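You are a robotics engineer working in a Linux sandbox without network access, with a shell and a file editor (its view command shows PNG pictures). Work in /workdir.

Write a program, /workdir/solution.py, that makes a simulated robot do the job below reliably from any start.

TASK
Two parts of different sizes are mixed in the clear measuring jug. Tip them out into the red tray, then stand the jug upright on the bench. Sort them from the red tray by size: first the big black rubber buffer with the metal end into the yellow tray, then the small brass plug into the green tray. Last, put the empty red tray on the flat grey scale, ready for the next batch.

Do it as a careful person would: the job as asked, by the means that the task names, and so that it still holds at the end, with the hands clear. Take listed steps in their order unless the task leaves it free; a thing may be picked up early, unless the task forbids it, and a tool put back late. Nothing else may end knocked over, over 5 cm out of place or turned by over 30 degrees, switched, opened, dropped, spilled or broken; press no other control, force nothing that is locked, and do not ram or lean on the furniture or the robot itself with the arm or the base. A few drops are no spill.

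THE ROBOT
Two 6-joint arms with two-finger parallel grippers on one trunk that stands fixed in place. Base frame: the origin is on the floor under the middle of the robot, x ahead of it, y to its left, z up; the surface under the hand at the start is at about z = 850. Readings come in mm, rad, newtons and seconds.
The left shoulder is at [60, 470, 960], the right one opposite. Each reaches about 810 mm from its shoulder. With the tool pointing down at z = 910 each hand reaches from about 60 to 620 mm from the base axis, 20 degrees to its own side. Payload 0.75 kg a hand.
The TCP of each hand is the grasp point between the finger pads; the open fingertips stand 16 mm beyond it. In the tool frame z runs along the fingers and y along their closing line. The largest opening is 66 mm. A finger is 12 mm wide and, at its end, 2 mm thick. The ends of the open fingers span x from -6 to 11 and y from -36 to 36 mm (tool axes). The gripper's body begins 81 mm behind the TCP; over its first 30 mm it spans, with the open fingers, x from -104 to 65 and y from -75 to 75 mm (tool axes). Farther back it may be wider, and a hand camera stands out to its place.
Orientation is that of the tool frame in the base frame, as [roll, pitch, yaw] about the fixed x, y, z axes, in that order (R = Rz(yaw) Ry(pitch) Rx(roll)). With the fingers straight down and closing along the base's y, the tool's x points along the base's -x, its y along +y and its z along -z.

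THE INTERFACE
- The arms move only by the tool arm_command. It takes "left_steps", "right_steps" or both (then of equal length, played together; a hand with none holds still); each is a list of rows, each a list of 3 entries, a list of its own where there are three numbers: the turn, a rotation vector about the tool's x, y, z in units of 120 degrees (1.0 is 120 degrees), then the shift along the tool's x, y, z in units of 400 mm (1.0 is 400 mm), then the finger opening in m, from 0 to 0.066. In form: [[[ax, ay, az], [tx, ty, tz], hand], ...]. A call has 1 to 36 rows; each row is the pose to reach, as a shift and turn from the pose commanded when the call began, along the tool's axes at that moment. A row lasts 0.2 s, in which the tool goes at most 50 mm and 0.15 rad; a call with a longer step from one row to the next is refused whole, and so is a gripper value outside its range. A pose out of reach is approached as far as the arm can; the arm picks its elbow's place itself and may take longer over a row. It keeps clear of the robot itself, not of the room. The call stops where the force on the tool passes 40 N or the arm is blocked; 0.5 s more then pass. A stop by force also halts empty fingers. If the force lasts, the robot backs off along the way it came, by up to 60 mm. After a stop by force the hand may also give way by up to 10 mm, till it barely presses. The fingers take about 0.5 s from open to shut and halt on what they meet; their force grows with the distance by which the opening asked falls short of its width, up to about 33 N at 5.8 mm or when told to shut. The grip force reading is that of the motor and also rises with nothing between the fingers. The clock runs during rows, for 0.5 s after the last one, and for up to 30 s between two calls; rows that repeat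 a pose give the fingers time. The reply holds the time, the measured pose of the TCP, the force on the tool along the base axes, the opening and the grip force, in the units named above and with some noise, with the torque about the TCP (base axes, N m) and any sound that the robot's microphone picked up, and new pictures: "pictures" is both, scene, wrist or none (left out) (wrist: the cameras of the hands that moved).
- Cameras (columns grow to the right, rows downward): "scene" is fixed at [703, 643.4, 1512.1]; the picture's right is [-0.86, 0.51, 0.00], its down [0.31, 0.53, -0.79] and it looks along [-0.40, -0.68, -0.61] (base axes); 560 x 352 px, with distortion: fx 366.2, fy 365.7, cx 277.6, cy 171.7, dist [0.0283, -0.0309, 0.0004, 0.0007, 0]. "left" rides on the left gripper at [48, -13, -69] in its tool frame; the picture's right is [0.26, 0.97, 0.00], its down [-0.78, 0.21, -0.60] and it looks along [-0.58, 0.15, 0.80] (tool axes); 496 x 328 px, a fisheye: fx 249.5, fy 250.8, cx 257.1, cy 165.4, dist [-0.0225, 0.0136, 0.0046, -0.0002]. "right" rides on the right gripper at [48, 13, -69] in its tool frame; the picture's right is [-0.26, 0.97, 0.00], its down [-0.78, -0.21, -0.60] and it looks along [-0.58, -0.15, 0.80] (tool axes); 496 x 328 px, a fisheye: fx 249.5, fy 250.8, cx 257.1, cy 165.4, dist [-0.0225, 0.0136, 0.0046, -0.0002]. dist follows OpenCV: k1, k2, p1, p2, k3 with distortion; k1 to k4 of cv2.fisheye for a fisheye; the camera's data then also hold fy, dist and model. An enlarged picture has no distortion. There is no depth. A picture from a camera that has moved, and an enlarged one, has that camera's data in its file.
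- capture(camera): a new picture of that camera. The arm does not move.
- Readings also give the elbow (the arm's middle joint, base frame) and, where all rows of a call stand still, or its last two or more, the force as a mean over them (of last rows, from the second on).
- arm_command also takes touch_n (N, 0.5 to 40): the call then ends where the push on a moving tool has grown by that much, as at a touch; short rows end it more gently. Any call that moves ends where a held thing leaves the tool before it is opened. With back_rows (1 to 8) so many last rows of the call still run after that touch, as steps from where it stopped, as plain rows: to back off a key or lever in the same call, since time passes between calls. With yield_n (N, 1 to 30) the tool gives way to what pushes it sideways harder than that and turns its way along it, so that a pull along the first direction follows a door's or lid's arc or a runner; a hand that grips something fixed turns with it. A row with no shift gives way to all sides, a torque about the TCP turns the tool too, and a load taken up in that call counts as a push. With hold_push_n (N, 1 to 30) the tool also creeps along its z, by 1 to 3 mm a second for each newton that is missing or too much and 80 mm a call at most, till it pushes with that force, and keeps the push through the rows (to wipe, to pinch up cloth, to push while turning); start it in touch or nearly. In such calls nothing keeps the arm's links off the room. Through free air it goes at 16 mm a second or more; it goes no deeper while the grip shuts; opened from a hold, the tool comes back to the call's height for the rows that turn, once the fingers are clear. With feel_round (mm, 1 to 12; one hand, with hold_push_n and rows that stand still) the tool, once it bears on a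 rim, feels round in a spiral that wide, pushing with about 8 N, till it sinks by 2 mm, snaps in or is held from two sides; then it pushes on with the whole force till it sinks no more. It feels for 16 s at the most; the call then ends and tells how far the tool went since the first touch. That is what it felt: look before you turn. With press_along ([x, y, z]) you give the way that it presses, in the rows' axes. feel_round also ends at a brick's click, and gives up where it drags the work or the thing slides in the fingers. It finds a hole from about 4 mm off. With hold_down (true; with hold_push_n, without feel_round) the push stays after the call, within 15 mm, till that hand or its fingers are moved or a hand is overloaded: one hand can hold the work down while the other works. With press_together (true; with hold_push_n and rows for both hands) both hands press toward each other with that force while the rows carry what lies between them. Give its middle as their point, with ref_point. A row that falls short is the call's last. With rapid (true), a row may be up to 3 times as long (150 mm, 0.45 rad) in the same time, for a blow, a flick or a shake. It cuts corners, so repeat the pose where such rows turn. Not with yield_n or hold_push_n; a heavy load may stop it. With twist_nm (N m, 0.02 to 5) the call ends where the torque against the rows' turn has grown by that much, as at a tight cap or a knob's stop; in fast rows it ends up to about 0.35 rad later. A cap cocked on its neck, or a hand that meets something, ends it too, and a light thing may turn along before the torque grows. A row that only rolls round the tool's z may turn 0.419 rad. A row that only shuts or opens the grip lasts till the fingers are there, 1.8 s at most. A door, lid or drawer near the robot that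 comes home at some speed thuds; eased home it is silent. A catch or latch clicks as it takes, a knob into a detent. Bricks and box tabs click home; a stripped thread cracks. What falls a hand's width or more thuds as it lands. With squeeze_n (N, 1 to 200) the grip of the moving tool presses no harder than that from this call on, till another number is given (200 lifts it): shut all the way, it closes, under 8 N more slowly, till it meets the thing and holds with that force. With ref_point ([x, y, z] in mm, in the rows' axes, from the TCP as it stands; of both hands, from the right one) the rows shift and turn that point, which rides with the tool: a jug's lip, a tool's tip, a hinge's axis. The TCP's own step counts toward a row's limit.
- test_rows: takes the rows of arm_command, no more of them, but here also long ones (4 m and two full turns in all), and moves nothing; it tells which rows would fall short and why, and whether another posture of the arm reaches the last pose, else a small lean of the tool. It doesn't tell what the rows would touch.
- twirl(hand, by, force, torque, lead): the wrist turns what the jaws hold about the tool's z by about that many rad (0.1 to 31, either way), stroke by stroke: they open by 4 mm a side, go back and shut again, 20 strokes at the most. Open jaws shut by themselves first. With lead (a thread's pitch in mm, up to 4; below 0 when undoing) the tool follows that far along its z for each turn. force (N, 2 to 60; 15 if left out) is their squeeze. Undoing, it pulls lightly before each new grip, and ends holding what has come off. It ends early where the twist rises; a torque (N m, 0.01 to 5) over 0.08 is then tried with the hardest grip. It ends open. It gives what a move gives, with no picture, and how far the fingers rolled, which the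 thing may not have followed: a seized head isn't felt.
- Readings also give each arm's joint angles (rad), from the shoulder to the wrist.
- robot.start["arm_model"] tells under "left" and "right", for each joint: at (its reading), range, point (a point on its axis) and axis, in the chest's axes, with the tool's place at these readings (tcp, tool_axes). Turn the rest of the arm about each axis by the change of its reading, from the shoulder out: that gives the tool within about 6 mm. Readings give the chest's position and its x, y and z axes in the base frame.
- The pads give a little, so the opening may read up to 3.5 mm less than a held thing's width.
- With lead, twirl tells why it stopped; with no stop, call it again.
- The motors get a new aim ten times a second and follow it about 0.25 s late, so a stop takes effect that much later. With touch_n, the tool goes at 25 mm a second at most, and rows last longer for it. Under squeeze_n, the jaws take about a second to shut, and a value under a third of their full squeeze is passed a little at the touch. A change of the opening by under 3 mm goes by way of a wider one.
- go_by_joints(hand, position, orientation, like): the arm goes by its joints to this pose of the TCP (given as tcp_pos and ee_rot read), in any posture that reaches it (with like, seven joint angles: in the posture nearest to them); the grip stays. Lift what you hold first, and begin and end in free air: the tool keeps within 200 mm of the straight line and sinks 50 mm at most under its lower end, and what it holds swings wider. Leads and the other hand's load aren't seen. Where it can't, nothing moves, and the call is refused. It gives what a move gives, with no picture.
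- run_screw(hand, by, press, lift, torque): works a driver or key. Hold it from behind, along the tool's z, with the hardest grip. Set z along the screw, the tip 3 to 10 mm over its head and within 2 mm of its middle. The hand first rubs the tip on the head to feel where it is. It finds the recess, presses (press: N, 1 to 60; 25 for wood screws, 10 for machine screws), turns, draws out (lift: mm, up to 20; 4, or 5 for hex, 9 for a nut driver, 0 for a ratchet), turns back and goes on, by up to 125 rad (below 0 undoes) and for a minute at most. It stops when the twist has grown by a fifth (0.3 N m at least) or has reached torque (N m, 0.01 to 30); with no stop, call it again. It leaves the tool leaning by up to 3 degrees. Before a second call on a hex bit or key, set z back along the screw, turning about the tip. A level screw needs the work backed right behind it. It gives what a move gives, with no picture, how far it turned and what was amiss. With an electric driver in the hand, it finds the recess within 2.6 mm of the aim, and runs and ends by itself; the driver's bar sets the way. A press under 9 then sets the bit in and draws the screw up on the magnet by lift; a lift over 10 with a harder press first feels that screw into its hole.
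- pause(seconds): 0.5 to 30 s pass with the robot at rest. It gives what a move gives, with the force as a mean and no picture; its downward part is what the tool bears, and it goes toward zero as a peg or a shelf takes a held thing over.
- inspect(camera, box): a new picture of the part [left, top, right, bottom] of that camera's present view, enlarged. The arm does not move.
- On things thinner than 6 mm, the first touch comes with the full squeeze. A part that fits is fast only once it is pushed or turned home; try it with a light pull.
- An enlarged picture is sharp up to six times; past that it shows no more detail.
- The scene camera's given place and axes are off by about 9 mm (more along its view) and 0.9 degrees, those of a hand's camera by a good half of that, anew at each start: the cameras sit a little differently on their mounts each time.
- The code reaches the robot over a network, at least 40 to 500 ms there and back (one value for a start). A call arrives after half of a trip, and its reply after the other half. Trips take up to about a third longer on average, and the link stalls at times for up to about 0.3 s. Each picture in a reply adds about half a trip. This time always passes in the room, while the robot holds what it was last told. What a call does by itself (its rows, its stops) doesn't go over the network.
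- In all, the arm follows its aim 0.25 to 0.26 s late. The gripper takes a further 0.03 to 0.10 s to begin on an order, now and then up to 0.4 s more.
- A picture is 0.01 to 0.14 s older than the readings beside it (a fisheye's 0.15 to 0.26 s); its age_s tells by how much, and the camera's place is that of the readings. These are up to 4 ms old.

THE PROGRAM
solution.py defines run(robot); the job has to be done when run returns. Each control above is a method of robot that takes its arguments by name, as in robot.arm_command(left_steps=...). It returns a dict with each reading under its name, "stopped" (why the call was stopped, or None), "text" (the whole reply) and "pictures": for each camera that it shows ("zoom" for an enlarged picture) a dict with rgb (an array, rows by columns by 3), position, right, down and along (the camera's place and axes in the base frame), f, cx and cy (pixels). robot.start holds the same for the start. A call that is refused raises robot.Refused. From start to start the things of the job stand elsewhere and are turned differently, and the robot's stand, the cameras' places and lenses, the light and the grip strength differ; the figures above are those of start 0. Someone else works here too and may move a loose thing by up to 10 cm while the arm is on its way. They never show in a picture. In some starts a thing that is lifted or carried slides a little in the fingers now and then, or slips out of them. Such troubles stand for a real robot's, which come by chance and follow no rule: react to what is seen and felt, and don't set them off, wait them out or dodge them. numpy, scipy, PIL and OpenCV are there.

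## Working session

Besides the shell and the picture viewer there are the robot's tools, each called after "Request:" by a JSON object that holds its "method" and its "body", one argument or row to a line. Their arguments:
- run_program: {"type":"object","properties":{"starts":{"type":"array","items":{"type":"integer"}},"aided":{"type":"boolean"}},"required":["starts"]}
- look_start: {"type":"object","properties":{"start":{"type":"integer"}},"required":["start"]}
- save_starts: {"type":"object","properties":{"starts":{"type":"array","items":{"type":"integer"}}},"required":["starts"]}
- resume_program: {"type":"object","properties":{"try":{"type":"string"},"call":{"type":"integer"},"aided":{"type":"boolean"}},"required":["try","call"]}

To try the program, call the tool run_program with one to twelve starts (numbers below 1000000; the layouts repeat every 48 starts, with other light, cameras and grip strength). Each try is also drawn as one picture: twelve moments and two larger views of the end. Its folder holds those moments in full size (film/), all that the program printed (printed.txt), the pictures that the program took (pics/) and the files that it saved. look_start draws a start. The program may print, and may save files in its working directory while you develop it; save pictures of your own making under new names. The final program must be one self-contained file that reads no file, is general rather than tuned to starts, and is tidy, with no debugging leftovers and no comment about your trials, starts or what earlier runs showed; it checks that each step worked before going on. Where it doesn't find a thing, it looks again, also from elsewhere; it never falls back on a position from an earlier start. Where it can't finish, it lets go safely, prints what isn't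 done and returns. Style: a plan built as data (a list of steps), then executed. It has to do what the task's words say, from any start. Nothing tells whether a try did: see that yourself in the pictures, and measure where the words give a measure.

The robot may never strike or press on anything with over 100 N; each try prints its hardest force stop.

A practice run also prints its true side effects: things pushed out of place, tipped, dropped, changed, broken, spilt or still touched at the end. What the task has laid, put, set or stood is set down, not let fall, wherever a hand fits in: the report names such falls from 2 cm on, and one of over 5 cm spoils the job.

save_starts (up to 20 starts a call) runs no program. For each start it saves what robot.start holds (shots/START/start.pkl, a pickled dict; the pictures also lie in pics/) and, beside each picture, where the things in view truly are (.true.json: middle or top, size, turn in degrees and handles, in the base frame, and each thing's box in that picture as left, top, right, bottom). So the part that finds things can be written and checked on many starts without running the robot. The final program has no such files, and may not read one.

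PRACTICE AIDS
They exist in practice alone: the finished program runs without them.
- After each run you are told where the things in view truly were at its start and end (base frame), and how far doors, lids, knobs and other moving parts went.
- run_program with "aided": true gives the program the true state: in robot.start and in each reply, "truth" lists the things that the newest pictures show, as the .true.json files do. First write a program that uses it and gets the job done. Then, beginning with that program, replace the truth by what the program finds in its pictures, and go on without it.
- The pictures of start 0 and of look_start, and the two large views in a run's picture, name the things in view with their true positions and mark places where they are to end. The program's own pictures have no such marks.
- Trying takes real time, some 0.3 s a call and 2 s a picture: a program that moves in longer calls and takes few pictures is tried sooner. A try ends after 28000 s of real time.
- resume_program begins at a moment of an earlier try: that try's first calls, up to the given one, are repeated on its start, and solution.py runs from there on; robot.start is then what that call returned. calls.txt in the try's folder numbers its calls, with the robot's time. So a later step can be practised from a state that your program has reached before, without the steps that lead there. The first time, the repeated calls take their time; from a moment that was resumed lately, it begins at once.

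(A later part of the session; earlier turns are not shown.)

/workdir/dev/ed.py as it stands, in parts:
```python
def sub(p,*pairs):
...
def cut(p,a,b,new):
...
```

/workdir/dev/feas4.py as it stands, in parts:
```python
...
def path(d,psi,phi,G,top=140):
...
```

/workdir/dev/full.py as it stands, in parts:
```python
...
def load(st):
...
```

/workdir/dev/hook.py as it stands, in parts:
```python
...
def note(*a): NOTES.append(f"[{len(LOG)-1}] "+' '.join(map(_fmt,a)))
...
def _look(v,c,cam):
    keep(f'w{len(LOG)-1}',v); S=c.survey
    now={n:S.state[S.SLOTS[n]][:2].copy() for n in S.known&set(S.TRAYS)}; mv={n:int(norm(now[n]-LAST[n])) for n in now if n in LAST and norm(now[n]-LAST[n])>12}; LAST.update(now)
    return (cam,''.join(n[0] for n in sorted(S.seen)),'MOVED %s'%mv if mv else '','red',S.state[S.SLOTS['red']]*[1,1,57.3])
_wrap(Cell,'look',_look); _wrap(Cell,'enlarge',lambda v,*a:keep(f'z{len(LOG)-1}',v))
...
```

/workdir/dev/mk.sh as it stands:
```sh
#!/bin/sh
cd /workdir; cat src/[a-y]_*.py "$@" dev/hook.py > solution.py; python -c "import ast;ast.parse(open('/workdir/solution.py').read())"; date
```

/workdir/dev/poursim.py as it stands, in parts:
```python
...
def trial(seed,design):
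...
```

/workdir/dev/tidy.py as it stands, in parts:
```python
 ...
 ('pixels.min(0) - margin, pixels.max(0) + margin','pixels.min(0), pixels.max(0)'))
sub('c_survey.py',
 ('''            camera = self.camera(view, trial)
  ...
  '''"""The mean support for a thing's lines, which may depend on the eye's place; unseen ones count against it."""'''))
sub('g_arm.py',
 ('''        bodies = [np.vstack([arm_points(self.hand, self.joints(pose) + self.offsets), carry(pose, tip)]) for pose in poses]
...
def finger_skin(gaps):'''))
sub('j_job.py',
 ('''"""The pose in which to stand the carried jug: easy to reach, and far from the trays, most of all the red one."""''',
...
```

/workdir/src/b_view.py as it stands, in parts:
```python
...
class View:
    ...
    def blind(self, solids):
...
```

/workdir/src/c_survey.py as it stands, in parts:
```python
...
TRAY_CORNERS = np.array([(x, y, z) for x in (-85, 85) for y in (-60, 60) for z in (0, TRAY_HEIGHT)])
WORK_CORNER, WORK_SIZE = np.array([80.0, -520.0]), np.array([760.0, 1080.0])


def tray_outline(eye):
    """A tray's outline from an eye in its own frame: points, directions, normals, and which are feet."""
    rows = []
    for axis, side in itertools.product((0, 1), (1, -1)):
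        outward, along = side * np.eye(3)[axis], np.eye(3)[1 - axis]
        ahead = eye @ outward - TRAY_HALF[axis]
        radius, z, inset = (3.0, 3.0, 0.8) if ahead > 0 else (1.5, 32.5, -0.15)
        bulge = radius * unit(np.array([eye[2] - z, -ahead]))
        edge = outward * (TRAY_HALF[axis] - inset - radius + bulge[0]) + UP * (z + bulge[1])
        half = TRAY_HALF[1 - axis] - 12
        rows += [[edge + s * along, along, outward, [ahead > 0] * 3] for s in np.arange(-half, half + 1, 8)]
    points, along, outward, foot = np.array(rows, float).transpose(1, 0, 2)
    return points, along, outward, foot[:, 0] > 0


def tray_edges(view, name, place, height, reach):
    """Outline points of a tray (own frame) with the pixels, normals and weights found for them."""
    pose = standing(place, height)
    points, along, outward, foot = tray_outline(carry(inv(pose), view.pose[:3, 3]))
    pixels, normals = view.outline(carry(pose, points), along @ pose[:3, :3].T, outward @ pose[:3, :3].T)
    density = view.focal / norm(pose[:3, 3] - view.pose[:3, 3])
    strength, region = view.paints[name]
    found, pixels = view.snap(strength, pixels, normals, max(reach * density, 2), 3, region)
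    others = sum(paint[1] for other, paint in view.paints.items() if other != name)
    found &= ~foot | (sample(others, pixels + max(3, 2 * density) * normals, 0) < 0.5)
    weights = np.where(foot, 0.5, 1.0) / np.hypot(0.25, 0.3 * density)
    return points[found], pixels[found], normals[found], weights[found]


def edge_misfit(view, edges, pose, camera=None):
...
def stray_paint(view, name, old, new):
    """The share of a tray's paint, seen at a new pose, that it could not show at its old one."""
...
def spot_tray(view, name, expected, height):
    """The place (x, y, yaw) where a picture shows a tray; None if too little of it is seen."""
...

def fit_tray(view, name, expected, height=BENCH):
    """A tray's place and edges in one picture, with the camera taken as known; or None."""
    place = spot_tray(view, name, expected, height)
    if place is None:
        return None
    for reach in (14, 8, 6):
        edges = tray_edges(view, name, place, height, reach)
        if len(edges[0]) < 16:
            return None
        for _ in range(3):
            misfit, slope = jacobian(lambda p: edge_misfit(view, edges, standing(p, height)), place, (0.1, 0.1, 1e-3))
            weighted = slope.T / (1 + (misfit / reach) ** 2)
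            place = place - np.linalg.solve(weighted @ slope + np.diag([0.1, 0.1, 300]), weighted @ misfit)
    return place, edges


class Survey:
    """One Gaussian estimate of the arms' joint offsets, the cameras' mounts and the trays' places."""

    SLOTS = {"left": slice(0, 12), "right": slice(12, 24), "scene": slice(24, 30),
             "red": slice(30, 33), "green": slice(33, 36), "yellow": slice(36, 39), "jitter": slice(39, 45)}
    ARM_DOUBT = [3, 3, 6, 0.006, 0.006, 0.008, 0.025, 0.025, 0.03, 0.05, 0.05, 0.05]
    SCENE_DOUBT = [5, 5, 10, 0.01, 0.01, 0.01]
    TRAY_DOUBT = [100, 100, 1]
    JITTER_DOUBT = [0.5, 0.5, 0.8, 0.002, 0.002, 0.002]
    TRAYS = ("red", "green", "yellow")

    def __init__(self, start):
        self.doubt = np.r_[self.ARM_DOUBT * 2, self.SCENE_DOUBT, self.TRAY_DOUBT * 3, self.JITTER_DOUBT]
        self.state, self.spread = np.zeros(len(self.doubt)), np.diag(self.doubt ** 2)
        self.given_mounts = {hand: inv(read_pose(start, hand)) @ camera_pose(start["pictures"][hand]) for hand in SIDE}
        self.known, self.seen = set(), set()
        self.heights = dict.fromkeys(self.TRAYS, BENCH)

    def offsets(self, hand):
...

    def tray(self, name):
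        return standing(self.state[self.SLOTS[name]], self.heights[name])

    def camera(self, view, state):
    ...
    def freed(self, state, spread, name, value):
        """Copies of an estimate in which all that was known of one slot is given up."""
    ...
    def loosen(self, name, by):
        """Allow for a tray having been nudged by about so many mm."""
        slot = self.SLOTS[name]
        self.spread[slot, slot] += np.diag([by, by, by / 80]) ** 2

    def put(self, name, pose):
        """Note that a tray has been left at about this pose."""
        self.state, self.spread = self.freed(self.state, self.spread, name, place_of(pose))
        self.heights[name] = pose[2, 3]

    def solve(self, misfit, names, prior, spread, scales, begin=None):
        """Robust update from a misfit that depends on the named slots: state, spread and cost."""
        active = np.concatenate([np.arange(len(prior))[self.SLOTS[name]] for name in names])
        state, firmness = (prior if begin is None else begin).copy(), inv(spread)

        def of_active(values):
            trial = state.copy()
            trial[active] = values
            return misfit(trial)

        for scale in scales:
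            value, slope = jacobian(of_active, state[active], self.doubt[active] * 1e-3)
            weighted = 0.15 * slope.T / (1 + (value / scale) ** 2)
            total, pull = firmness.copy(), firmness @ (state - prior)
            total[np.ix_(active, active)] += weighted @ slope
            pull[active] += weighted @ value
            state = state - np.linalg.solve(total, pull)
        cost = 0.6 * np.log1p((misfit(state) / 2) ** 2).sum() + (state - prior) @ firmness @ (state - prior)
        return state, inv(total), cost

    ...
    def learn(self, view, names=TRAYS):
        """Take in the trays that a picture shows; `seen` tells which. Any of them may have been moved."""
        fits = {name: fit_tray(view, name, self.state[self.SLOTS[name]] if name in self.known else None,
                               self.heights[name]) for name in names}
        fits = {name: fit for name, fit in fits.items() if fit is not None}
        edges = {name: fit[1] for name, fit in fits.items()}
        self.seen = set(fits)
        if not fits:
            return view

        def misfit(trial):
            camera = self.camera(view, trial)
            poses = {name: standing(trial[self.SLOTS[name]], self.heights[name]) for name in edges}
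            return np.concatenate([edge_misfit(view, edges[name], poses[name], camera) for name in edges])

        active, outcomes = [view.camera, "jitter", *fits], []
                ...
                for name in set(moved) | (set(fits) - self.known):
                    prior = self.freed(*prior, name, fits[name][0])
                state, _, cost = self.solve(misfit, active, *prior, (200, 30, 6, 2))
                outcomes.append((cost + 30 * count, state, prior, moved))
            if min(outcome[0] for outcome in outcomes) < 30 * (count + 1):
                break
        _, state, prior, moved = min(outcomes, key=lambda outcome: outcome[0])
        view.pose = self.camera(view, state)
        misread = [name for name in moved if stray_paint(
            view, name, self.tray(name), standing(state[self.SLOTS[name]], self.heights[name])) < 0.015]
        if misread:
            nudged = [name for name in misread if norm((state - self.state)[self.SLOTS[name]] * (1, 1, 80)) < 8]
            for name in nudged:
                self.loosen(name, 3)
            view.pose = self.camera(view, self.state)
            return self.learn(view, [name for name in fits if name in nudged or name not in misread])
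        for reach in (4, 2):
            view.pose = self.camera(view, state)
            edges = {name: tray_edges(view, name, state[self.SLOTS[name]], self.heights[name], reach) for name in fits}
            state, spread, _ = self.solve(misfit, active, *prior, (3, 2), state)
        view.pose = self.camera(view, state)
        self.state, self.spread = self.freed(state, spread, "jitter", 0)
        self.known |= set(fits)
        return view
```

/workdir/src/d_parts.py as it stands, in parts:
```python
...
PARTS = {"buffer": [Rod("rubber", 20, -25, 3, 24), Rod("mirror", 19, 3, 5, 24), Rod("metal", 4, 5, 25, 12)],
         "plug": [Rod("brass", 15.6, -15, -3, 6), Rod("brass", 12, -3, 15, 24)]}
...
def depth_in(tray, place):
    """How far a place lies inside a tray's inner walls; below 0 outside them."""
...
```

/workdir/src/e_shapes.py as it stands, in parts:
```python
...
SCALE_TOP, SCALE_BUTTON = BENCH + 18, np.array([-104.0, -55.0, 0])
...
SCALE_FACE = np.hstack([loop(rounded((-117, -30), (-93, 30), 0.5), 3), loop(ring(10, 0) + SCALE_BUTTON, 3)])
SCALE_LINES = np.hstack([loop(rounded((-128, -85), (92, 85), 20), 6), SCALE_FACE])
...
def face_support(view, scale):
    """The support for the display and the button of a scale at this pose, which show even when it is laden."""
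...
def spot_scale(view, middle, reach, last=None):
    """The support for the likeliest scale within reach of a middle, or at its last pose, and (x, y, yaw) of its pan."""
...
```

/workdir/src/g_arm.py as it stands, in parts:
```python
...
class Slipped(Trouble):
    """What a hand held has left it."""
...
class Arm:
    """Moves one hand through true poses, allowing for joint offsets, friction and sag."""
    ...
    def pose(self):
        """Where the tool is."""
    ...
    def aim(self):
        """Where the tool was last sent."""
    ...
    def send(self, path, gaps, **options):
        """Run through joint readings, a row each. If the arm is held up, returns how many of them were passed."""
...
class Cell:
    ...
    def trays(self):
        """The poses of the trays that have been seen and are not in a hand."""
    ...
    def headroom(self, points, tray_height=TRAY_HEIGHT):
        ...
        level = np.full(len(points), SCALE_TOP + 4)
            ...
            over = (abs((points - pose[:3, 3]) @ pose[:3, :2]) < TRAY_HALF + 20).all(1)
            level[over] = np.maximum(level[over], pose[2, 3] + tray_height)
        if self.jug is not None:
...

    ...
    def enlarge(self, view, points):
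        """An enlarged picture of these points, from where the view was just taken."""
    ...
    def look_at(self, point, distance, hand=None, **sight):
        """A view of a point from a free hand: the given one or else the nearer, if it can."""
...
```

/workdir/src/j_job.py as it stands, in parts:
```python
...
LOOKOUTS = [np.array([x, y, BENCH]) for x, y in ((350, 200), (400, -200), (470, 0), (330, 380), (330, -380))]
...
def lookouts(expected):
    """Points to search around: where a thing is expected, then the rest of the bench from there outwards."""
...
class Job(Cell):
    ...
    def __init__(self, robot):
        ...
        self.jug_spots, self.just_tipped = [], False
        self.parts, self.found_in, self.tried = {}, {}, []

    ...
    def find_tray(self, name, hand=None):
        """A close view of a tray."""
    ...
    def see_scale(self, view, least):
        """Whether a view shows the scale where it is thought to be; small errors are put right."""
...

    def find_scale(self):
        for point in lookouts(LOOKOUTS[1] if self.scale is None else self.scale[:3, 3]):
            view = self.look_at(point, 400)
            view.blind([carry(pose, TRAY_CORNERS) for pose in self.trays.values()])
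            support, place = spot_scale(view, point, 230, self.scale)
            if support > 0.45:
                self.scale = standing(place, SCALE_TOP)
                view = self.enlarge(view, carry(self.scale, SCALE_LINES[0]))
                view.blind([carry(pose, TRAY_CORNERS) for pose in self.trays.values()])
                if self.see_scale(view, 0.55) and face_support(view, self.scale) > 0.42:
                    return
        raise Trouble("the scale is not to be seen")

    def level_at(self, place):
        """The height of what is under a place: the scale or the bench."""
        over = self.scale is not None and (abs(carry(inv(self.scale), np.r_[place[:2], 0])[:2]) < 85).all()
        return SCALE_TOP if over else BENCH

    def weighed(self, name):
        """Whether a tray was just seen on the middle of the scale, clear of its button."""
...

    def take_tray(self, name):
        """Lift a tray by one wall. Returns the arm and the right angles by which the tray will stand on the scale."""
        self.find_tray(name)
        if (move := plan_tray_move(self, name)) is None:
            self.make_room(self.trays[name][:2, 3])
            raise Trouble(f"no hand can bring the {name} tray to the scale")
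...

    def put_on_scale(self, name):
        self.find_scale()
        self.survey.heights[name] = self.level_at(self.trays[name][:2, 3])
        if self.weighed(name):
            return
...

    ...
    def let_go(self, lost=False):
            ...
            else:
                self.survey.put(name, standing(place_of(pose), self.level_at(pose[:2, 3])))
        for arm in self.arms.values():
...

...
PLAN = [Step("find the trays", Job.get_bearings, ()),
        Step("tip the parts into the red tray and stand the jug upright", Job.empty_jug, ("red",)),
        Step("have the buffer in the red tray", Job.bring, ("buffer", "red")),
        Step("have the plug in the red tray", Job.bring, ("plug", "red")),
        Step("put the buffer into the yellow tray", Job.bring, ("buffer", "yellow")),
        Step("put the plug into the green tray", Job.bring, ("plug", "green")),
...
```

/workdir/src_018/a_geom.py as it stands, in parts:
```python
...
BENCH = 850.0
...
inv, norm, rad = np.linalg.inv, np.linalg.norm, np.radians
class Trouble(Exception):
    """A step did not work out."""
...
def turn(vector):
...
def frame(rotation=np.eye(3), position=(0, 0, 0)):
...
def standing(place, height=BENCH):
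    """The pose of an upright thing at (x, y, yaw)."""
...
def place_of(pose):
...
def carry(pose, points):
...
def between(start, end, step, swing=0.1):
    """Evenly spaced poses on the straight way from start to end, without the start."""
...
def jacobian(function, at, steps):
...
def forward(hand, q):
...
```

View /workdir/runs/019_start2131/film.png

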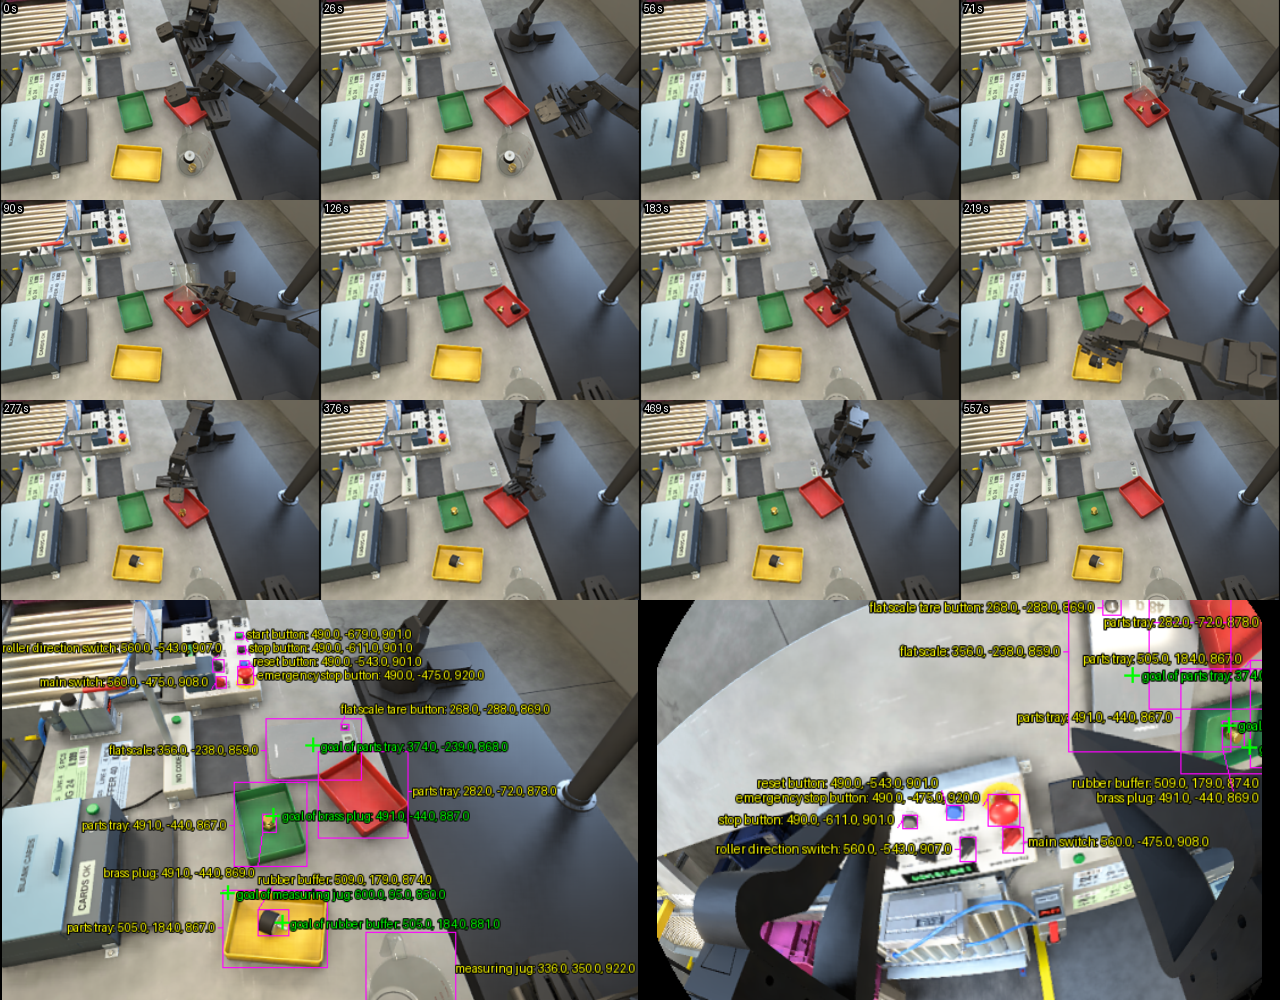

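```bash
cd /workdir/dev; cat > e20.py <<'E'
from ed import *
sub('c_survey.py',
 ('''def tray_outline(eye):''','''def seated(place):
    """The pose of a tray at a place (x, y, yaw, height, roll, pitch)."""
    return standing(place, place[3]) @ frame(turn((place[4], place[5], 0)))


def tray_outline(eye):'''),
 ('def tray_edges(view, name, place, height, reach):','def tray_edges(view, name, place, reach):'),
 ('''    pose = standing(place, height)
    points, along''','''    pose = seated(place)
    points, along'''))
cut('c_survey.py','def fit_tray(','class Survey','''def fit_tray(view, name, expected, seat, seat_doubt):
    """A tray's place and edges in one picture, with the camera taken as known; or None.

    Its seat (height, roll, pitch) is known beforehand to within a doubt.
    """
    place = spot_tray(view, name, expected, seat[0])
    if place is None:
        return None
    place, firmness = np.r_[place, seat], np.r_[0.1, 0.1, 300, 20 / seat_doubt ** 2]
    for reach in (14, 8, 6):
        edges = tray_edges(view, name, place, reach)
        if len(edges[0]) < 16:
            return None
        for _ in range(3):
            misfit, slope = jacobian(lambda at: edge_misfit(view, edges, seated(at)), place, 0.1 / TRAY_LEVERS)
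            weighted = slope.T / (1 + (misfit / reach) ** 2)
            pull = weighted @ misfit + firmness * np.r_[0, 0, 0, place[3:] - seat]
            place = place - np.linalg.solve(weighted @ slope + np.diag(firmness), pull)
    return place, edges


''')
sub('c_survey.py',
 ('''WORK_CORNER, WORK_SIZE''' + ''' = np.array([80.0''','''TRAY_LEVERS = np.array([1, 1, 80, 1, 80, 80])   # how far its walls move for each unit of a tray's place
WORK_CORNER, WORK_SIZE = np.array([80.0'''),
 ('''"red": slice(30, 33), "green": slice(33, 36), "yellow": slice(36, 39), "jitter": slice(39, 45)}''',
  '''"red": slice(30, 36), "green": slice(36, 42), "yellow": slice(42, 48), "jitter": slice(48, 54)}'''),
 ('''    TRAY_DOUBT = [100, 100, 1]
''','''    FLAT_TRAY_DOUBT = [100, 100, 1, 1e-4, 1e-4, 1e-4]
    LOOSE_TRAY_DOUBT = [100, 100, 1, 12, 0.12, 0.12]
'''),
 ('self.TRAY_DOUBT * 3','self.FLAT_TRAY_DOUBT * 3'),
 ('''        self.heights = dict.fromkeys(self.TRAYS, BENCH)
''','''        for name in self.TRAYS:
            self.state[self.SLOTS[name]][3] = BENCH
'''),
 ('''    def tray(self, name):
        return standing(self.state[self.SLOTS[name]], self.heights[name])
''','''    def tray(self, name, state=None):
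        return seated((self.state if state is None else state)[self.SLOTS[name]])
'''),
 ('np.diag([by, by, by / 80]) ** 2','np.diag(np.minimum(by / TRAY_LEVERS, self.doubt[slot])) ** 2'),
 ('''        """Note that a tray has been left at about this pose."""
        self.state, self.spread = self.freed(self.state, self.spread, name, place_of(pose))
        self.heights[name] = pose[2, 3]
''','''        """Note that a tray has been left at about this pose, where it may stand on something or lean on it."""
        self.doubt[self.SLOTS[name]] = self.LOOSE_TRAY_DOUBT
        self.state, self.spread = self.freed(self.state, self.spread, name, np.r_[place_of(pose), pose[2, 3], 0, 0])
'''),
 ('''        state, firmness = (prior if begin''','''        active = active[self.doubt[active] > 1e-3]
        state, firmness = (prior if begin'''),
 ('''        fits = {name: fit_tray(view, name, self.state[self.SLOTS[name]] if name in self.known else None,
                               self.heights[name]) for name in names}
        fits = {name: fit for name, fit in fits.items() if fit is not None}
''','''        fits = {}
        for name in names:
            place, doubt = self.state[self.SLOTS[name]], self.doubt[self.SLOTS[name]]
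            if fit := fit_tray(view, name, place if name in self.known else None, place[3:], doubt[3:]):
                fits[name] = fit
'''),
 ('''            poses = {name: standing(trial[self.SLOTS[name]], self.heights[name]) for name in edges}
            return np.concatenate([edge_misfit(view, edges[name], poses[name], camera) for name in edges])
''','''            return np.concatenate([edge_misfit(view, edges[name], self.tray(name, trial), camera) for name in edges])
'''),
 ('''        misread = [name for name in moved if stray_paint(
            view, name, self.tray(name), standing(state[self.SLOTS[name]], self.heights[name])) < 0.015]
''','''        misread = [name for name in moved if stray_paint(view, name, self.tray(name), self.tray(name, state)) < 0.015]
'''),
 ('* (1, 1, 80)) < 8','* TRAY_LEVERS) < 8'),
 ('tray_edges(view, name, state[self.SLOTS[name]], self.heights[name], reach)','tray_edges(view, name, state[self.SLOTS[name]], reach)'))
sub('g_arm.py',
 ('''level[over] = np.maximum(level[over], pose[2, 3] + tray_height)''','''level[over] = np.maximum(level[over], carry(pose, TRAY_CORNERS[::2])[:, 2].max() + tray_height)'''))
cut('j_job.py','    def find_scale(self):','    def weighed(','''    def find_scale(self):
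        """Find the scale by its outline and its face; by its outline alone where a tray has fallen on the face."""
        for point in lookouts(LOOKOUTS[1] if self.scale is None else self.scale[:3, 3]):
            view = self.look_at(point, 400)
            view.blind([carry(pose, TRAY_CORNERS) for pose in self.trays.values()])
            if self.scale is not None:
                face = carry(self.scale, SCALE_FACE[0].mean(0))
                if any(depth_in(pose, face) > -35 for pose in self.trays.values()) and self.see_scale(view, 0.5):
                    return
            support, place = spot_scale(view, point, 230, self.scale)
            if support > 0.45:
                self.scale = standing(place, SCALE_TOP)
                view = self.enlarge(view, carry(self.scale, SCALE_LINES[0]))
                view.blind([carry(pose, TRAY_CORNERS) for pose in self.trays.values()])
                if self.see_scale(view, 0.55) and face_support(view, self.scale) > 0.42:
                    return
        raise Trouble("the scale is not to be seen")

''')
sub('j_job.py',
 ('''        self.find_scale()
        self.survey.heights[name] = self.level_at(self.trays[name][:2, 3])
''','''        if name in self.handled:
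            self.survey.put(name, self.trays[name])
        self.find_scale()
'''),
 ('''        self.find_tray(name)
        if (move''','''        self.find_tray(name)
        self.handled.add(name)
        if (move'''),
 ('''self.parts, self.found_in, self.tried = {}, {}, []''','''self.parts, self.found_in, self.tried, self.handled = {}, {}, [], set()'''),
 ('standing(place_of(pose), self.level_at(pose[:2, 3]))','standing(place_of(pose), (BENCH + SCALE_TOP) / 2)'))
E
python e20.py; python - <<'E'
p='/workdir/dev/hook.py'; s=open(p).read()
s=s.replace("S.state[S.SLOTS['red']]*[1,1,57.3])","S.state[S.SLOTS['red']][:6 if S.doubt[33]>1 else 3]*[1,1,57.3,1,57.3,57.3][:6 if S.doubt[33]>1 else 3])")
open(p,'w').write(s)
E
cat > drop_tray.py <<'E'

# ---- dev: short plan with a forced drop of the tray
PLAN[:]=[PLAN[0],*PLAN[-2:]]
_DROPS=[]
_travel=Arm.travel
def _tr(self,goal):
    if self.load and self.load.name=='red' and len(_DROPS)<2 and norm(goal[:2,3]-self.aim[:2,3])>20:
        rng=np.random.default_rng(int(self.cell.robot.start['left_joint angles'][0]*1e4+1e5)+len(_DROPS)); f=rng.uniform(0.2,0.75); _DROPS.append(f)
        P=between(self.aim,goal,2,0.01); _travel(self,P[int(f*len(P))]); note('DROP',f)
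        self.send([self.wanted]*3,[30]*3); self.gap=0; self.send([self.wanted]*3,[0]*3)
        raise Slipped('dropped')
    return _travel(self,goal)
Arm.travel=_tr
E
cd ..; sh dev/mk.sh dev/drop_tray.py; awk 'length>120 {print FILENAME":"FNR": "$0}' src/*.py; python dev/unused.py; grep -n "heights\|level_at" src/*.py
```

```text
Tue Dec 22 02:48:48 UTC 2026
local spot_shape score
local spot_shape score
def run
```

Request:
{"method": "run_program", "body": {
  "starts": [2131,2144,2170,2196,2235,2248],
  "aided": true
}}

```text
start 2131: the program ran to its end; ended at 158 s after 73 calls; force stops 0; side effects: none; picture: runs/020_start2131/film.png
truly, at the start (base frame, mm): measuring jug middle [320.0, 201.0, 922.0], turned -90.0 degrees; parts tray middle [270.0, -27.0, 867.0], turned -66.0 degrees; packing top top [600.0, 95.0, 850.0], turned -90.0 degrees; rubber buffer middle [320.0, 196.0, 879.0], turned -90.0 degrees; parts tray middle [509.0, 181.0, 867.0], turned -16.0 degrees; brass plug middle [320.0, 236.0, 869.0], turned -90.0 degrees; parts tray middle [491.0, -44.0, 867.0], turned -85.0 degrees; flat scale pan top [378.0, -234.0, 868.0], turned -90.0 degrees; flat scale middle [360.0, -234.0, 859.0], turned -90.0 degrees; flat scale tare button middle [274.0, -289.0, 869.0], slid to -0.0 (shut 0.0, open 2.0)
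truly, at the end (base frame, mm): measuring jug middle [320.0, 201.0, 922.0], turned -90.0 degrees; parts tray middle [378.0, -232.0, 885.0], turned -90.0 degrees; packing top top [600.0, 95.0, 850.0], turned -90.0 degrees; rubber buffer middle [320.0, 196.0, 879.0], turned -90.0 degrees; parts tray middle [509.0, 181.0, 867.0], turned -16.0 degrees; brass plug middle [320.0, 236.0, 869.0], turned -90.0 degrees; parts tray middle [491.0, -44.0, 867.0], turned -85.0 degrees; flat scale pan top [378.0, -234.0, 868.0], turned -90.0 degrees; sponge middle [290.0, 566.0, 866.0]; emergency stop button middle [490.0, -475.0, 920.0], slid to 0.0 (shut 0.0, open 8.0); flat scale tare button middle [274.0, -289.0, 869.0], slid to -0.0 (shut 0.0, open 2.0); reset button middle [490.0, -543.0, 901.0], slid to -0.0 (shut 0.0, open 4.0); spray bottle middle [510.0, 630.0, 985.0], turned -70.0 degrees; stop button middle [490.0, -611.0, 901.0], slid to -0.0 (shut 0.0, open 4.0); main switch middle [560.0, -475.0, 908.0], turned to 90.0 degrees (shut 0.0, open 90.0); microfibre cloth middle [515.0, 494.0, 862.0]
truly, parts that move: flat scale tare button slides from 0 (shut) to 2 (open) mm: -0 at the start, -0 to -0 on the way, -0 at the end; emergency stop button slides from 0 (shut) to 8 (open) mm: 0 at the start, 0 to 0 on the way, 0 at the end; main switch turns from 0 (shut) to 90 (open) degrees: 90 at the start, 90 to 90 on the way, 90 at the end; read button slides from 0 (shut) to 4 (open) mm: -0 at the start, -0 to -0 on the way, -0 at the end; reset button slides from 0 (shut) to 4 (open) mm: -0 at the start, -0 to -0 on the way, -0 at the end; stop button slides from 0 (shut) to 4 (open) mm: -0 at the start, -0 to -0 on the way, -0 at the end
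Could not put the red tray on the scale: dropped.
Could not put the red tray on the scale: dropped.
Done.

start 2144: the program ran to its end; ended at 154 s after 73 calls; force stops 0; side effects: none; picture: runs/020_start2144/film.png
truly, at the start (base frame, mm): measuring jug middle [351.0, 185.0, 922.0], turned -90.0 degrees; parts tray middle [313.0, -18.0, 867.0], turned 33.0 degrees; packing top top [600.0, 45.0, 850.0], turned -90.0 degrees; rubber buffer middle [351.0, 180.0, 879.0], turned -90.0 degrees; parts tray middle [531.0, 162.0, 867.0], turned 126.0 degrees; brass plug middle [351.0, 220.0, 869.0], turned -90.0 degrees; parts tray middle [561.0, -30.0, 867.0], turned 171.0 degrees; flat scale pan top [409.0, -250.0, 868.0], turned -90.0 degrees; flat scale middle [391.0, -250.0, 859.0], turned -90.0 degrees; flat scale tare button middle [305.0, -305.0, 869.0], slid to -0.0 (shut 0.0, open 2.0); microfibre cloth middle [516.0, 444.0, 862.0]
truly, at the end (base frame, mm): measuring jug middle [351.0, 185.0, 922.0], turned -90.0 degrees; parts tray middle [410.0, -252.0, 885.0], turned -91.0 degrees; packing top top [600.0, 45.0, 850.0], turned -90.0 degrees; rubber buffer middle [351.0, 180.0, 879.0], turned -90.0 degrees; parts tray middle [531.0, 162.0, 867.0], turned 126.0 degrees; brass plug middle [351.0, 220.0, 869.0], turned -90.0 degrees; parts tray middle [561.0, -30.0, 867.0], turned 171.0 degrees; flat scale pan top [409.0, -250.0, 868.0], turned -90.0 degrees; sponge middle [321.0, 550.0, 866.0]; emergency stop button middle [490.0, -525.0, 920.0], slid to 0.0 (shut 0.0, open 8.0); spray bottle middle [510.0, 580.0, 985.0], turned -70.0 degrees; flat scale tare button middle [305.0, -305.0, 869.0], slid to -0.0 (shut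 0.0, open 2.0); reset button middle [490.0, -593.0, 901.0], slid to -0.0 (shut 0.0, open 4.0); microfibre cloth middle [516.0, 444.0, 862.0]; main switch middle [560.0, -525.0, 908.0], turned to 90.0 degrees (shut 0.0, open 90.0); flat scale middle [391.0, -250.0, 859.0], turned -90.0 degrees
truly, parts that move: flat scale tare button slides from 0 (shut) to 2 (open) mm: -0 at the start, -0 to -0 on the way, -0 at the end; emergency stop button slides from 0 (shut) to 8 (open) mm: 0 at the start, 0 to 0 on the way, 0 at the end; read button slides from 0 (shut) to 4 (open) mm: -0 at the start, -0 to -0 on the way, -0 at the end; main switch turns from 0 (shut) to 90 (open) degrees: 90 at the start, 90 to 90 on the way, 90 at the end; spray bottle trigger turns from 0 (shut) to 20 (open) degrees: -0 at the start, -0 to -0 on the way, -0 at the end; print button slides from 0 (shut) to 4 (open) mm: -0 at the start, -0 to -0 on the way, -0 at the end; reset button slides from 0 (shut) to 4 (open) mm: -0 at the start, -0 to -0 on the way, -0 at the end
Could not put the red tray on the scale: dropped.
Could not put the red tray on the scale: dropped.
Done.

start 2170: the program ran to its end; ended at 200 s after 84 calls; force stops 0; side effects: none; picture: runs/020_start2170/film.png
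truly, at the start (base frame, mm): measuring jug middle [320.0, 224.0, 922.0], turned -90.0 degrees; parts tray middle [363.0, 1.0, 867.0], turned -6.0 degrees; packing top top [600.0, 45.0, 850.0], turned -90.0 degrees; rubber buffer middle [320.0, 219.0, 879.0], turned -90.0 degrees; parts tray middle [515.0, 189.0, 867.0], turned 144.0 degrees; brass plug middle [320.0, 259.0, 869.0], turned -90.0 degrees; parts tray middle [562.0, -15.0, 867.0], turned 177.0 degrees; flat scale pan top [378.0, -211.0, 868.0], turned -90.0 degrees; flat scale middle [360.0, -211.0, 859.0], turned -90.0 degrees; flat scale tare button middle [274.0, -266.0, 869.0], slid to -0.0 (shut 0.0, open 2.0); microfibre cloth middle [516.0, 444.0, 862.0]
truly, at the end (base frame, mm): measuring jug middle [320.0, 224.0, 922.0], turned -90.0 degrees; parts tray middle [377.0, -209.0, 885.0], turned -90.0 degrees; packing top top [600.0, 45.0, 850.0], turned -90.0 degrees; rubber buffer middle [320.0, 219.0, 879.0], turned -90.0 degrees; parts tray middle [515.0, 189.0, 867.0], turned 144.0 degrees; brass plug middle [320.0, 259.0, 869.0], turned -90.0 degrees; parts tray middle [562.0, -15.0, 867.0], turned 178.0 degrees; flat scale pan top [378.0, -211.0, 868.0], turned -90.0 degrees; spray bottle trigger middle [498.0, 614.0, 1075.0], turned to -0.0 degrees (shut 0.0, open 20.0); sponge middle [290.0, 589.0, 866.0]; emergency stop button middle [490.0, -525.0, 920.0], slid to 0.0 (shut 0.0, open 8.0); spray bottle middle [510.0, 580.0, 985.0], turned -70.0 degrees; reset button middle [490.0, -593.0, 901.0], slid to -0.0 (shut 0.0, open 4.0); flat scale tare button middle [274.0, -266.0, 869.0], slid to -0.0 (shut 0.0, open 2.0); main switch middle [560.0, -525.0, 908.0], turned to 90.0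 degrees (shut 0.0, open 90.0); stop button middle [490.0, -661.0, 901.0], slid to -0.0 (shut 0.0, open 4.0)
truly, parts that move: flat scale tare button slides from 0 (shut) to 2 (open) mm: -0 at the start, -0 to -0 on the way, -0 at the end; spray bottle trigger turns from 0 (shut) to 20 (open) degrees: -0 at the start, -0 to -0 on the way, -0 at the end; emergency stop button slides from 0 (shut) to 8 (open) mm: 0 at the start, 0 to 0 on the way, 0 at the end; main switch turns from 0 (shut) to 90 (open) degrees: 90 at the start, 90 to 90 on the way, 90 at the end; reset button slides from 0 (shut) to 4 (open) mm: -0 at the start, -0 to -0 on the way, -0 at the end; stop button slides from 0 (shut) to 4 (open) mm: -0 at the start, -0 to -0 on the way, -0 at the end; roller direction switch turns from 0 (shut) to 90 (open) degrees: 90 at the start, 90 to 90 on the way, 90 at the end; mode switch turns from 0 (shut) to 90 (open) degrees: 0 at the start, 0 to 0 on the way, 0 at the end
Could not put the red tray on the scale: the red tray is no longer where it was.
Could not put the red tray on the scale: dropped.
Could not put the red tray on the scale: dropped.
Done.

start 2196: the program ran to its end; ended at 175 s after 74 calls; force stops 0; side effects: none; picture: runs/020_start2196/film.png
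truly, at the start (base frame, mm): measuring jug middle [320.0, 124.0, 922.0], turned -90.0 degrees; parts tray middle [291.0, -111.0, 867.0], turned 155.0 degrees; packing top top [600.0, 45.0, 850.0], turned -90.0 degrees; rubber buffer middle [320.0, 119.0, 879.0], turned -90.0 degrees; parts tray middle [513.0, 48.0, 867.0], turned 13.0 degrees; brass plug middle [320.0, 159.0, 869.0], turned -90.0 degrees; parts tray middle [575.0, -112.0, 867.0], turned 1.0 degrees; flat scale pan top [378.0, -311.0, 868.0], turned -90.0 degrees; flat scale middle [360.0, -311.0, 859.0], turned -90.0 degrees; flat scale tare button middle [274.0, -366.0, 869.0], slid to -0.0 (shut 0.0, open 2.0)
truly, at the end (base frame, mm): measuring jug middle [320.0, 124.0, 922.0], turned -90.0 degrees; parts tray middle [378.0, -309.0, 885.0], turned 91.0 degrees; packing top top [600.0, 45.0, 850.0], turned -90.0 degrees; rubber buffer middle [320.0, 119.0, 879.0], turned -90.0 degrees; parts tray middle [513.0, 48.0, 867.0], turned 13.0 degrees; brass plug middle [320.0, 159.0, 869.0], turned -90.0 degrees; parts tray middle [575.0, -112.0, 867.0], turned 1.0 degrees; flat scale pan top [378.0, -311.0, 868.0], turned -90.0 degrees; sponge middle [290.0, 489.0, 866.0]; flat scale tare button middle [274.0, -366.0, 869.0], slid to -0.0 (shut 0.0, open 2.0); emergency stop button middle [490.0, -525.0, 920.0], slid to 0.0 (shut 0.0, open 8.0); spray bottle middle [510.0, 580.0, 985.0], turned -70.0 degrees; flat scale middle [360.0, -311.0, 859.0], turned -90.0 degrees; reset button middle [490.0, -593.0, 901.0], slid to -0.0 (shut 0.0, open 4.0); microfibre cloth middle [515.0, 444.0, 862.0]; main switch middle [560.0, -525.0, 908.0], turned to 90.0 degrees (shut 0.0, open 90.0)
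truly, parts that move: flat scale tare button slides from 0 (shut) to 2 (open) mm: -0 at the start, -0 to -0 on the way, -0 at the end; emergency stop button slides from 0 (shut) to 8 (open) mm: 0 at the start, 0 to 0 on the way, 0 at the end; main switch turns from 0 (shut) to 90 (open) degrees: 90 at the start, 90 to 90 on the way, 90 at the end; reset button slides from 0 (shut) to 4 (open) mm: -0 at the start, -0 to -0 on the way, -0 at the end; read button slides from 0 (shut) to 4 (open) mm: -0 at the start, -0 to -0 on the way, -0 at the end; spray bottle trigger turns from 0 (shut) to 20 (open) degrees: -0 at the start, -0 to -0 on the way, -0 at the end
Could not put the red tray on the scale: dropped.
Could not put the red tray on the scale: dropped.
Done.

start 2235: the program ran to its end; ended at 198 s after 76 calls; force stops 0; side effects: none; picture: runs/020_start2235/film.png
truly, at the start (base frame, mm): measuring jug middle [288.0, 285.0, 922.0], turned -90.0 degrees; parts tray middle [308.0, 50.0, 867.0], turned -90.0 degrees; packing top top [600.0, 145.0, 850.0], turned -90.0 degrees; rubber buffer middle [288.0, 280.0, 879.0], turned -90.0 degrees; parts tray middle [492.0, 252.0, 867.0], turned 155.0 degrees; brass plug middle [288.0, 320.0, 869.0], turned -90.0 degrees; parts tray middle [551.0, 51.0, 867.0], turned -27.0 degrees; flat scale pan top [346.0, -150.0, 868.0], turned -90.0 degrees; emergency stop button middle [490.0, -425.0, 920.0], slid to 0.0 (shut 0.0, open 8.0); reset button middle [490.0, -493.0, 901.0], slid to -0.0 (shut 0.0, open 4.0); stop button middle [490.0, -561.0, 901.0], slid to -0.0 (shut 0.0, open 4.0); start button middle [490.0, -629.0, 901.0], slid to -0.0 (shut 0.0, open 4.0); roller direction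 switch middle [560.0, -493.0, 907.0], turned to 90.0 degrees (shut 0.0, open 90.0); main switch middle [560.0, -425.0, 908.0], turned to 90.0 degrees (shut 0.0, open 90.0); mode switch middle [560.0, -561.0, 907.0], turned to 0.0 degrees (shut 0.0, open 90.0); speed dial middle [490.0, -697.0, 906.0], turned to 45.0 degrees (shut 0.0, open 90.0)
truly, at the end (base frame, mm): measuring jug middle [288.0, 285.0, 922.0], turned -90.0 degrees; parts tray middle [349.0, -152.0, 885.0], turned -90.0 degrees; packing top top [600.0, 145.0, 850.0], turned -90.0 degrees; rubber buffer middle [288.0, 280.0, 879.0], turned -90.0 degrees; parts tray middle [492.0, 252.0, 867.0], turned 155.0 degrees; brass plug middle [288.0, 320.0, 869.0], turned -90.0 degrees; parts tray middle [551.0, 51.0, 867.0], turned -27.0 degrees; flat scale pan top [346.0, -150.0, 868.0], turned -90.0 degrees; emergency stop button middle [490.0, -425.0, 920.0], slid to 0.0 (shut 0.0, open 8.0); reset button middle [490.0, -493.0, 901.0], slid to -0.0 (shut 0.0, open 4.0); stop button middle [490.0, -561.0, 901.0], slid to -0.0 (shut 0.0, open 4.0); start button middle [490.0, -629.0, 901.0], slid to -0.0 (shut 0.0, open 4.0); roller direction switch middle [560.0, -493.0, 907.0], turned to 90.0 degrees (shut 0.0, open 90.0); main switch middle [560.0, -425.0, 908.0], turned to 90.0 degrees (shut 0.0, open 90.0); mode switch middle [560.0, -561.0, 907.0], turned to 0.0 degrees (shut 0.0, open 90.0); microfibre cloth middle [515.0, 544.0, 862.0]
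truly, parts that move: emergency stop button slides from 0 (shut) to 8 (open) mm: 0 at the start, 0 to 0 on the way, 0 at the end; reset button slides from 0 (shut) to 4 (open) mm: -0 at the start, -0 to -0 on the way, -0 at the end; stop button slides from 0 (shut) to 4 (open) mm: -0 at the start, -0 to -0 on the way, -0 at the end; start button slides from 0 (shut) to 4 (open) mm: -0 at the start, -0 to -0 on the way, -0 at the end; roller direction switch turns from 0 (shut) to 90 (open) degrees: 90 at the start, 90 to 90 on the way, 90 at the end; main switch turns from 0 (shut) to 90 (open) degrees: 90 at the start, 90 to 90 on the way, 90 at the end; mode switch turns from 0 (shut) to 90 (open) degrees: 0 at the start, 0 to 0 on the way, 0 at the end; speed dial turns from 0 (shut) to 90 (open) degrees: 45 at the start, 45 to 45 on the way, 45 at the end
Could not put the red tray on the scale: dropped.
Could not put the red tray on the scale: dropped.
Done.

start 2248: the program ran to its end; ended at 168 s after 76 calls; force stops 0; side effects: none; picture: runs/020_start2248/film.png
truly, at the start (base frame, mm): measuring jug middle [320.0, 281.0, 922.0], turned -90.0 degrees; parts tray middle [281.0, 33.0, 867.0], turned 3.0 degrees; packing top top [600.0, 95.0, 850.0], turned -90.0 degrees; rubber buffer middle [320.0, 276.0, 879.0], turned -90.0 degrees; parts tray middle [487.0, 226.0, 867.0], turned 9.0 degrees; brass plug middle [320.0, 316.0, 869.0], turned -90.0 degrees; parts tray middle [499.0, 46.0, 867.0], turned 9.0 degrees; flat scale pan top [378.0, -154.0, 868.0], turned -90.0 degrees; flat scale middle [360.0, -154.0, 859.0], turned -90.0 degrees; flat scale tare button middle [274.0, -209.0, 869.0], slid to -0.0 (shut 0.0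, open 2.0)
truly, at the end (base frame, mm): measuring jug middle [320.0, 281.0, 922.0], turned -90.0 degrees; parts tray middle [377.0, -154.0, 885.0], turned -90.0 degrees; packing top top [600.0, 95.0, 850.0], turned -90.0 degrees; rubber buffer middle [320.0, 276.0, 879.0], turned -90.0 degrees; parts tray middle [487.0, 226.0, 867.0], turned 9.0 degrees; brass plug middle [320.0, 316.0, 869.0], turned -90.0 degrees; parts tray middle [499.0, 46.0, 867.0], turned 9.0 degrees; flat scale pan top [378.0, -154.0, 868.0], turned -90.0 degrees; emergency stop button middle [490.0, -475.0, 920.0], slid to 0.0 (shut 0.0, open 8.0); sponge middle [290.0, 646.0, 866.0]; reset button middle [490.0, -543.0, 901.0], slid to -0.0 (shut 0.0, open 4.0); stop button middle [490.0, -611.0, 901.0], slid to -0.0 (shut 0.0, open 4.0); main switch middle [560.0, -475.0, 908.0], turned to 90.0 degrees (shut 0.0, open 90.0); roller direction switch middle [560.0, -543.0, 907.0], turned to 90.0 degrees (shut 0.0, open 90.0); flat scale tare button middle [274.0, -209.0, 869.0], slid to -0.0 (shut 0.0, open 2.0); start button middle [490.0, -679.0, 901.0], slid to -0.0 (shut 0.0, open 4.0)
truly, parts that move: flat scale tare button slides from 0 (shut) to 2 (open) mm: -0 at the start, -0 to -0 on the way, -0 at the end; emergency stop button slides from 0 (shut) to 8 (open) mm: 0 at the start, 0 to 0 on the way, 0 at the end; main switch turns from 0 (shut) to 90 (open) degrees: 90 at the start, 90 to 90 on the way, 90 at the end; read button slides from 0 (shut) to 4 (open) mm: -0 at the start, -0 to -0 on the way, -0 at the end; reset button slides from 0 (shut) to 4 (open) mm: -0 at the start, -0 to -0 on the way, -0 at the end; stop button slides from 0 (shut) to 4 (open) mm: -0 at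 the start, -0 to -0 on the way, -0 at the end; roller direction switch turns from 0 (shut) to 90 (open) degrees: 90 at the start, 90 to 90 on the way, 90 at the end; start button slides from 0 (shut) to 4 (open) mm: -0 at the start, -0 to -0 on the way, -0 at the end
Could not put the red tray on the scale: dropped.
Could not put the red tray on the scale: dropped.
Done.
```

```bash
cd /workdir; for s in 2131 2170 2235 2248; do echo $s; sed -n '/DROP/,$p' runs/020_start$s/notes.txt | grep -v "==\|let_go\|FAILED\|TROUBLE\|STOPPED\|touch\|spot_sc\|cpu\|put_down" | cut -c1-110 | sed 's/  */ /g'; done
```

```text
2131
[21] DROP 0.39
[29] look right gr MOVED {'red': 87} red [ 315.7 -105.9 -75.3 863.6 -1.8 -7.1]
[30] refit_scale 0.81 [ 384. -235.5 0. ]
[32] look right gry red [ 315.6 -104.8 -75.3 862.9 -1.7 -6.9]
[32] plan_tray_move (right <[ -3. -58.5 35.5] tilt180 yaw-0> 3)
[34] look right gr red [ 315.2 -104.4 -75.3 862.7 -1.8 -7. ]
[40] close_in right err [-0. 0.8 1.8] gap 2.20
[42] DROP 0.33
[50] look right gr MOVED {'red': 33} red [ 342.3 -123.7 -87.7 864.1 -0.3 -8.6]
[51] refit_scale 0.79 [ 383.5 -233.5 0. ]
[53] look right gry red [ 342.9 -122.7 -88.2 863.9 0.2 -8.8]
[53] plan_tray_move (right <[ -3. -58.5 35.5] tilt180 yaw-0> 3)
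[55] look right r red [ 342.8 -122.6 -88.3 863.8 0.2 -8.8]
[61] close_in right err [0.5 0.6 0.1] gap 2.20
[64] look right red [ 342.8 -122.6 -88.3 863.8 0.2 -8.8]
[64] refit_scale 0.81 [ 385. -233.5 0. ]
[72] look right gry MOVED {'red': 117} red [ 383.6 -232.9 -89.2 868.2 -0.1 0.1]
[72] refit_scale 0.66 [ 383.5 -235. 0. ]
2170
[32] DROP 0.36
[40] look right gr MOVED {'red': 91} red [379.2 -33.2 -39.4 868. 6.6 -8.4]
[41] refit_scale 0.86 [ 371.5 -213. -0. ]
[43] look right ry red [379. -33.7 -39.2 869.3 6. -8.5]
[43] plan_tray_move (right <[ -3. -58.5 35.5] tilt180 yaw-0> 3)
[45] look right r red [379. -33.4 -39.2 869.6 6.1 -8.6]
[51] close_in right err [-0.5 0.3 2.3] gap 2.30
[53] DROP 0.22
[61] look right gr MOVED {'red': 37} red [379.2 -71.1 -48.5 862.6 -3.5 -5.7]
[62] refit_scale 0.82 [ 371.5 -213.5 0. ]
[64] look right gry red [379.4 -70.9 -48.5 862.7 -4.1 -5.3]
[64] plan_tray_move (right <[ -3. -58.5 35.5] tilt180 yaw-0> 3)
[66] look right r red [379.2 -70.8 -48.5 862.9 -4.1 -5.3]
[72] close_in right err [-0.8 0.5 0.4] gap 2.30
[75] look right red [379.2 -70.8 -48.5 862.9 -4.1 -5.3]
[75] refit_scale 0.72 [ 373. -210.5 0. ]
[83] look right gry MOVED {'red': 140} red [ 371.3 -211.2 -90. 868.9 -0.4 -0.2]
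[83] refit_scale 0.65 [ 371.5 -212.5 0. ]
2235
[24] DROP 0.60
[32] look right gry MOVED {'red': 116} red [331.2 -63.8 -87.7 868.6 0.6 0.7]
[33] refit_scale 0.81 [ 350. -149.5 -0. ]
[35] look right ry red [331.3 -63.9 -87.7 868.3 0.4 0.4]
[35] plan_tray_move (right <[ -3. -58.5 35.5] tilt180 yaw-0> 3)
[37] look right ry red [330.8 -63.9 -87.7 868.5 0.4 -0.1]
[43] close_in right err [0.1 0.7 1.3] gap 1.90
[45] DROP 0.44
[53] look right gry MOVED {'red': 36} red [338.9 -99.9 -88.9 868.4 -0.7 0.4]
[54] refit_scale 0.80 [ 349. -149.5 -0. ]
[56] look right gry red [ 338.7 -100.1 -88.8 868.4 -0.2 0.4]
[56] plan_tray_move (right <[ -3. -58.5 35.5] tilt180 yaw-0> 3)
[58] look right r red [ 338.9 -100.3 -88.8 868.5 0.2 0. ]
[64] close_in right err [1.1 0.6 3.4] gap 2.00
[67] look right red [ 338.9 -100.3 -88.8 868.5 0.2 0. ]
[67] refit_scale 0.77 [ 351. -149.5 -0. ]
[75] look right gr MOVED {'red': 52} red [ 352.8 -150.8 -90.6 868.1 -0.3 -0.1]
[75] refit_scale 0.56 [ 350. -151. -0.]
2248
[24] DROP 0.41
[32] look right r MOVED {'red': 77} red [332.6 -31.2 -42.1 862.6 -5.2 -6.8]
[33] refit_scale 0.87 [ 381. -157.5 0. ]
[35] look right r red [332.9 -30.7 -42. 862.4 -5.6 -5.6]
[35] plan_tray_move (right <[ 3. -58.5 35.5] tilt180 yaw180> 3)
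[37] look right r red [332.7 -30.7 -41.9 862.5 -5.4 -5.5]
[43] close_in right err [ 0.2 -1. 1.5] gap 2.20
[45] DROP 0.66
[53] look right r MOVED {'red': 88} red [ 367.1 -111.8 -74.4 865.9 -0.2 0.7]
[54] refit_scale 0.84 [ 380.5 -159. -0. ]
[56] look right r red [ 367. -112. -74.4 866.5 -0.5 0.8]
[56] plan_tray_move (right <[ 3. -58.5 35.5] tilt180 yaw180> 3)
[58] look right r red [ 367.4 -111.6 -74.3 867.5 -0.3 0.6]
[64] close_in right err [-0.9 -1.1 2.3] gap 2.10
[67] look right red [ 367.4 -111.6 -74.3 867.5 -0.3 0.6]
[67] refit_scale 0.66 [ 381.5 -156.5 0. ]
[75] look right r MOVED {'red': 46} red [ 380.4 -156.1 -90.3 867.8 -0.1 0.1]
[75] refit_scale 0.75 [ 380.5 -156. 0. ]
```

```bash
cd /workdir; cat > dev/drop_parts.py <<'E'

# ---- dev: forced drops of the parts on the move
_DROPS={}
_send=Arm.send
def _sd(self,path,gaps,**o):
    if self.load and self.load.name in PARTS and self.load.name not in _DROPS and norm((forward(self.hand,path[-1])-forward(self.hand,self.wanted))[:2,3])>80:
        rng=np.random.default_rng(int(self.cell.robot.start['left_joint angles'][0]*1e4+self.cell.robot.start['right_tcp_pos'][0]*10+1e5)+len(_DROPS)+SEED); f=rng.uniform(0.2,0.7); _DROPS[self.load.name]=f
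        k=max(int(f*len(path))-1,1); p=path[:k+2]; note('DROP',f)
        _send(self,p,[0]*k+[min(self.opening+12,66)]*(len(p)-k)); _send(self,[self.wanted]*3,[0]*3)
        raise Slipped('dropped')
    return _send(self,path,gaps,**o)
Arm.send=_sd
SEED=0
E
sh dev/mk.sh dev/drop_parts.py
```

```text
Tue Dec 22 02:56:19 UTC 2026
```

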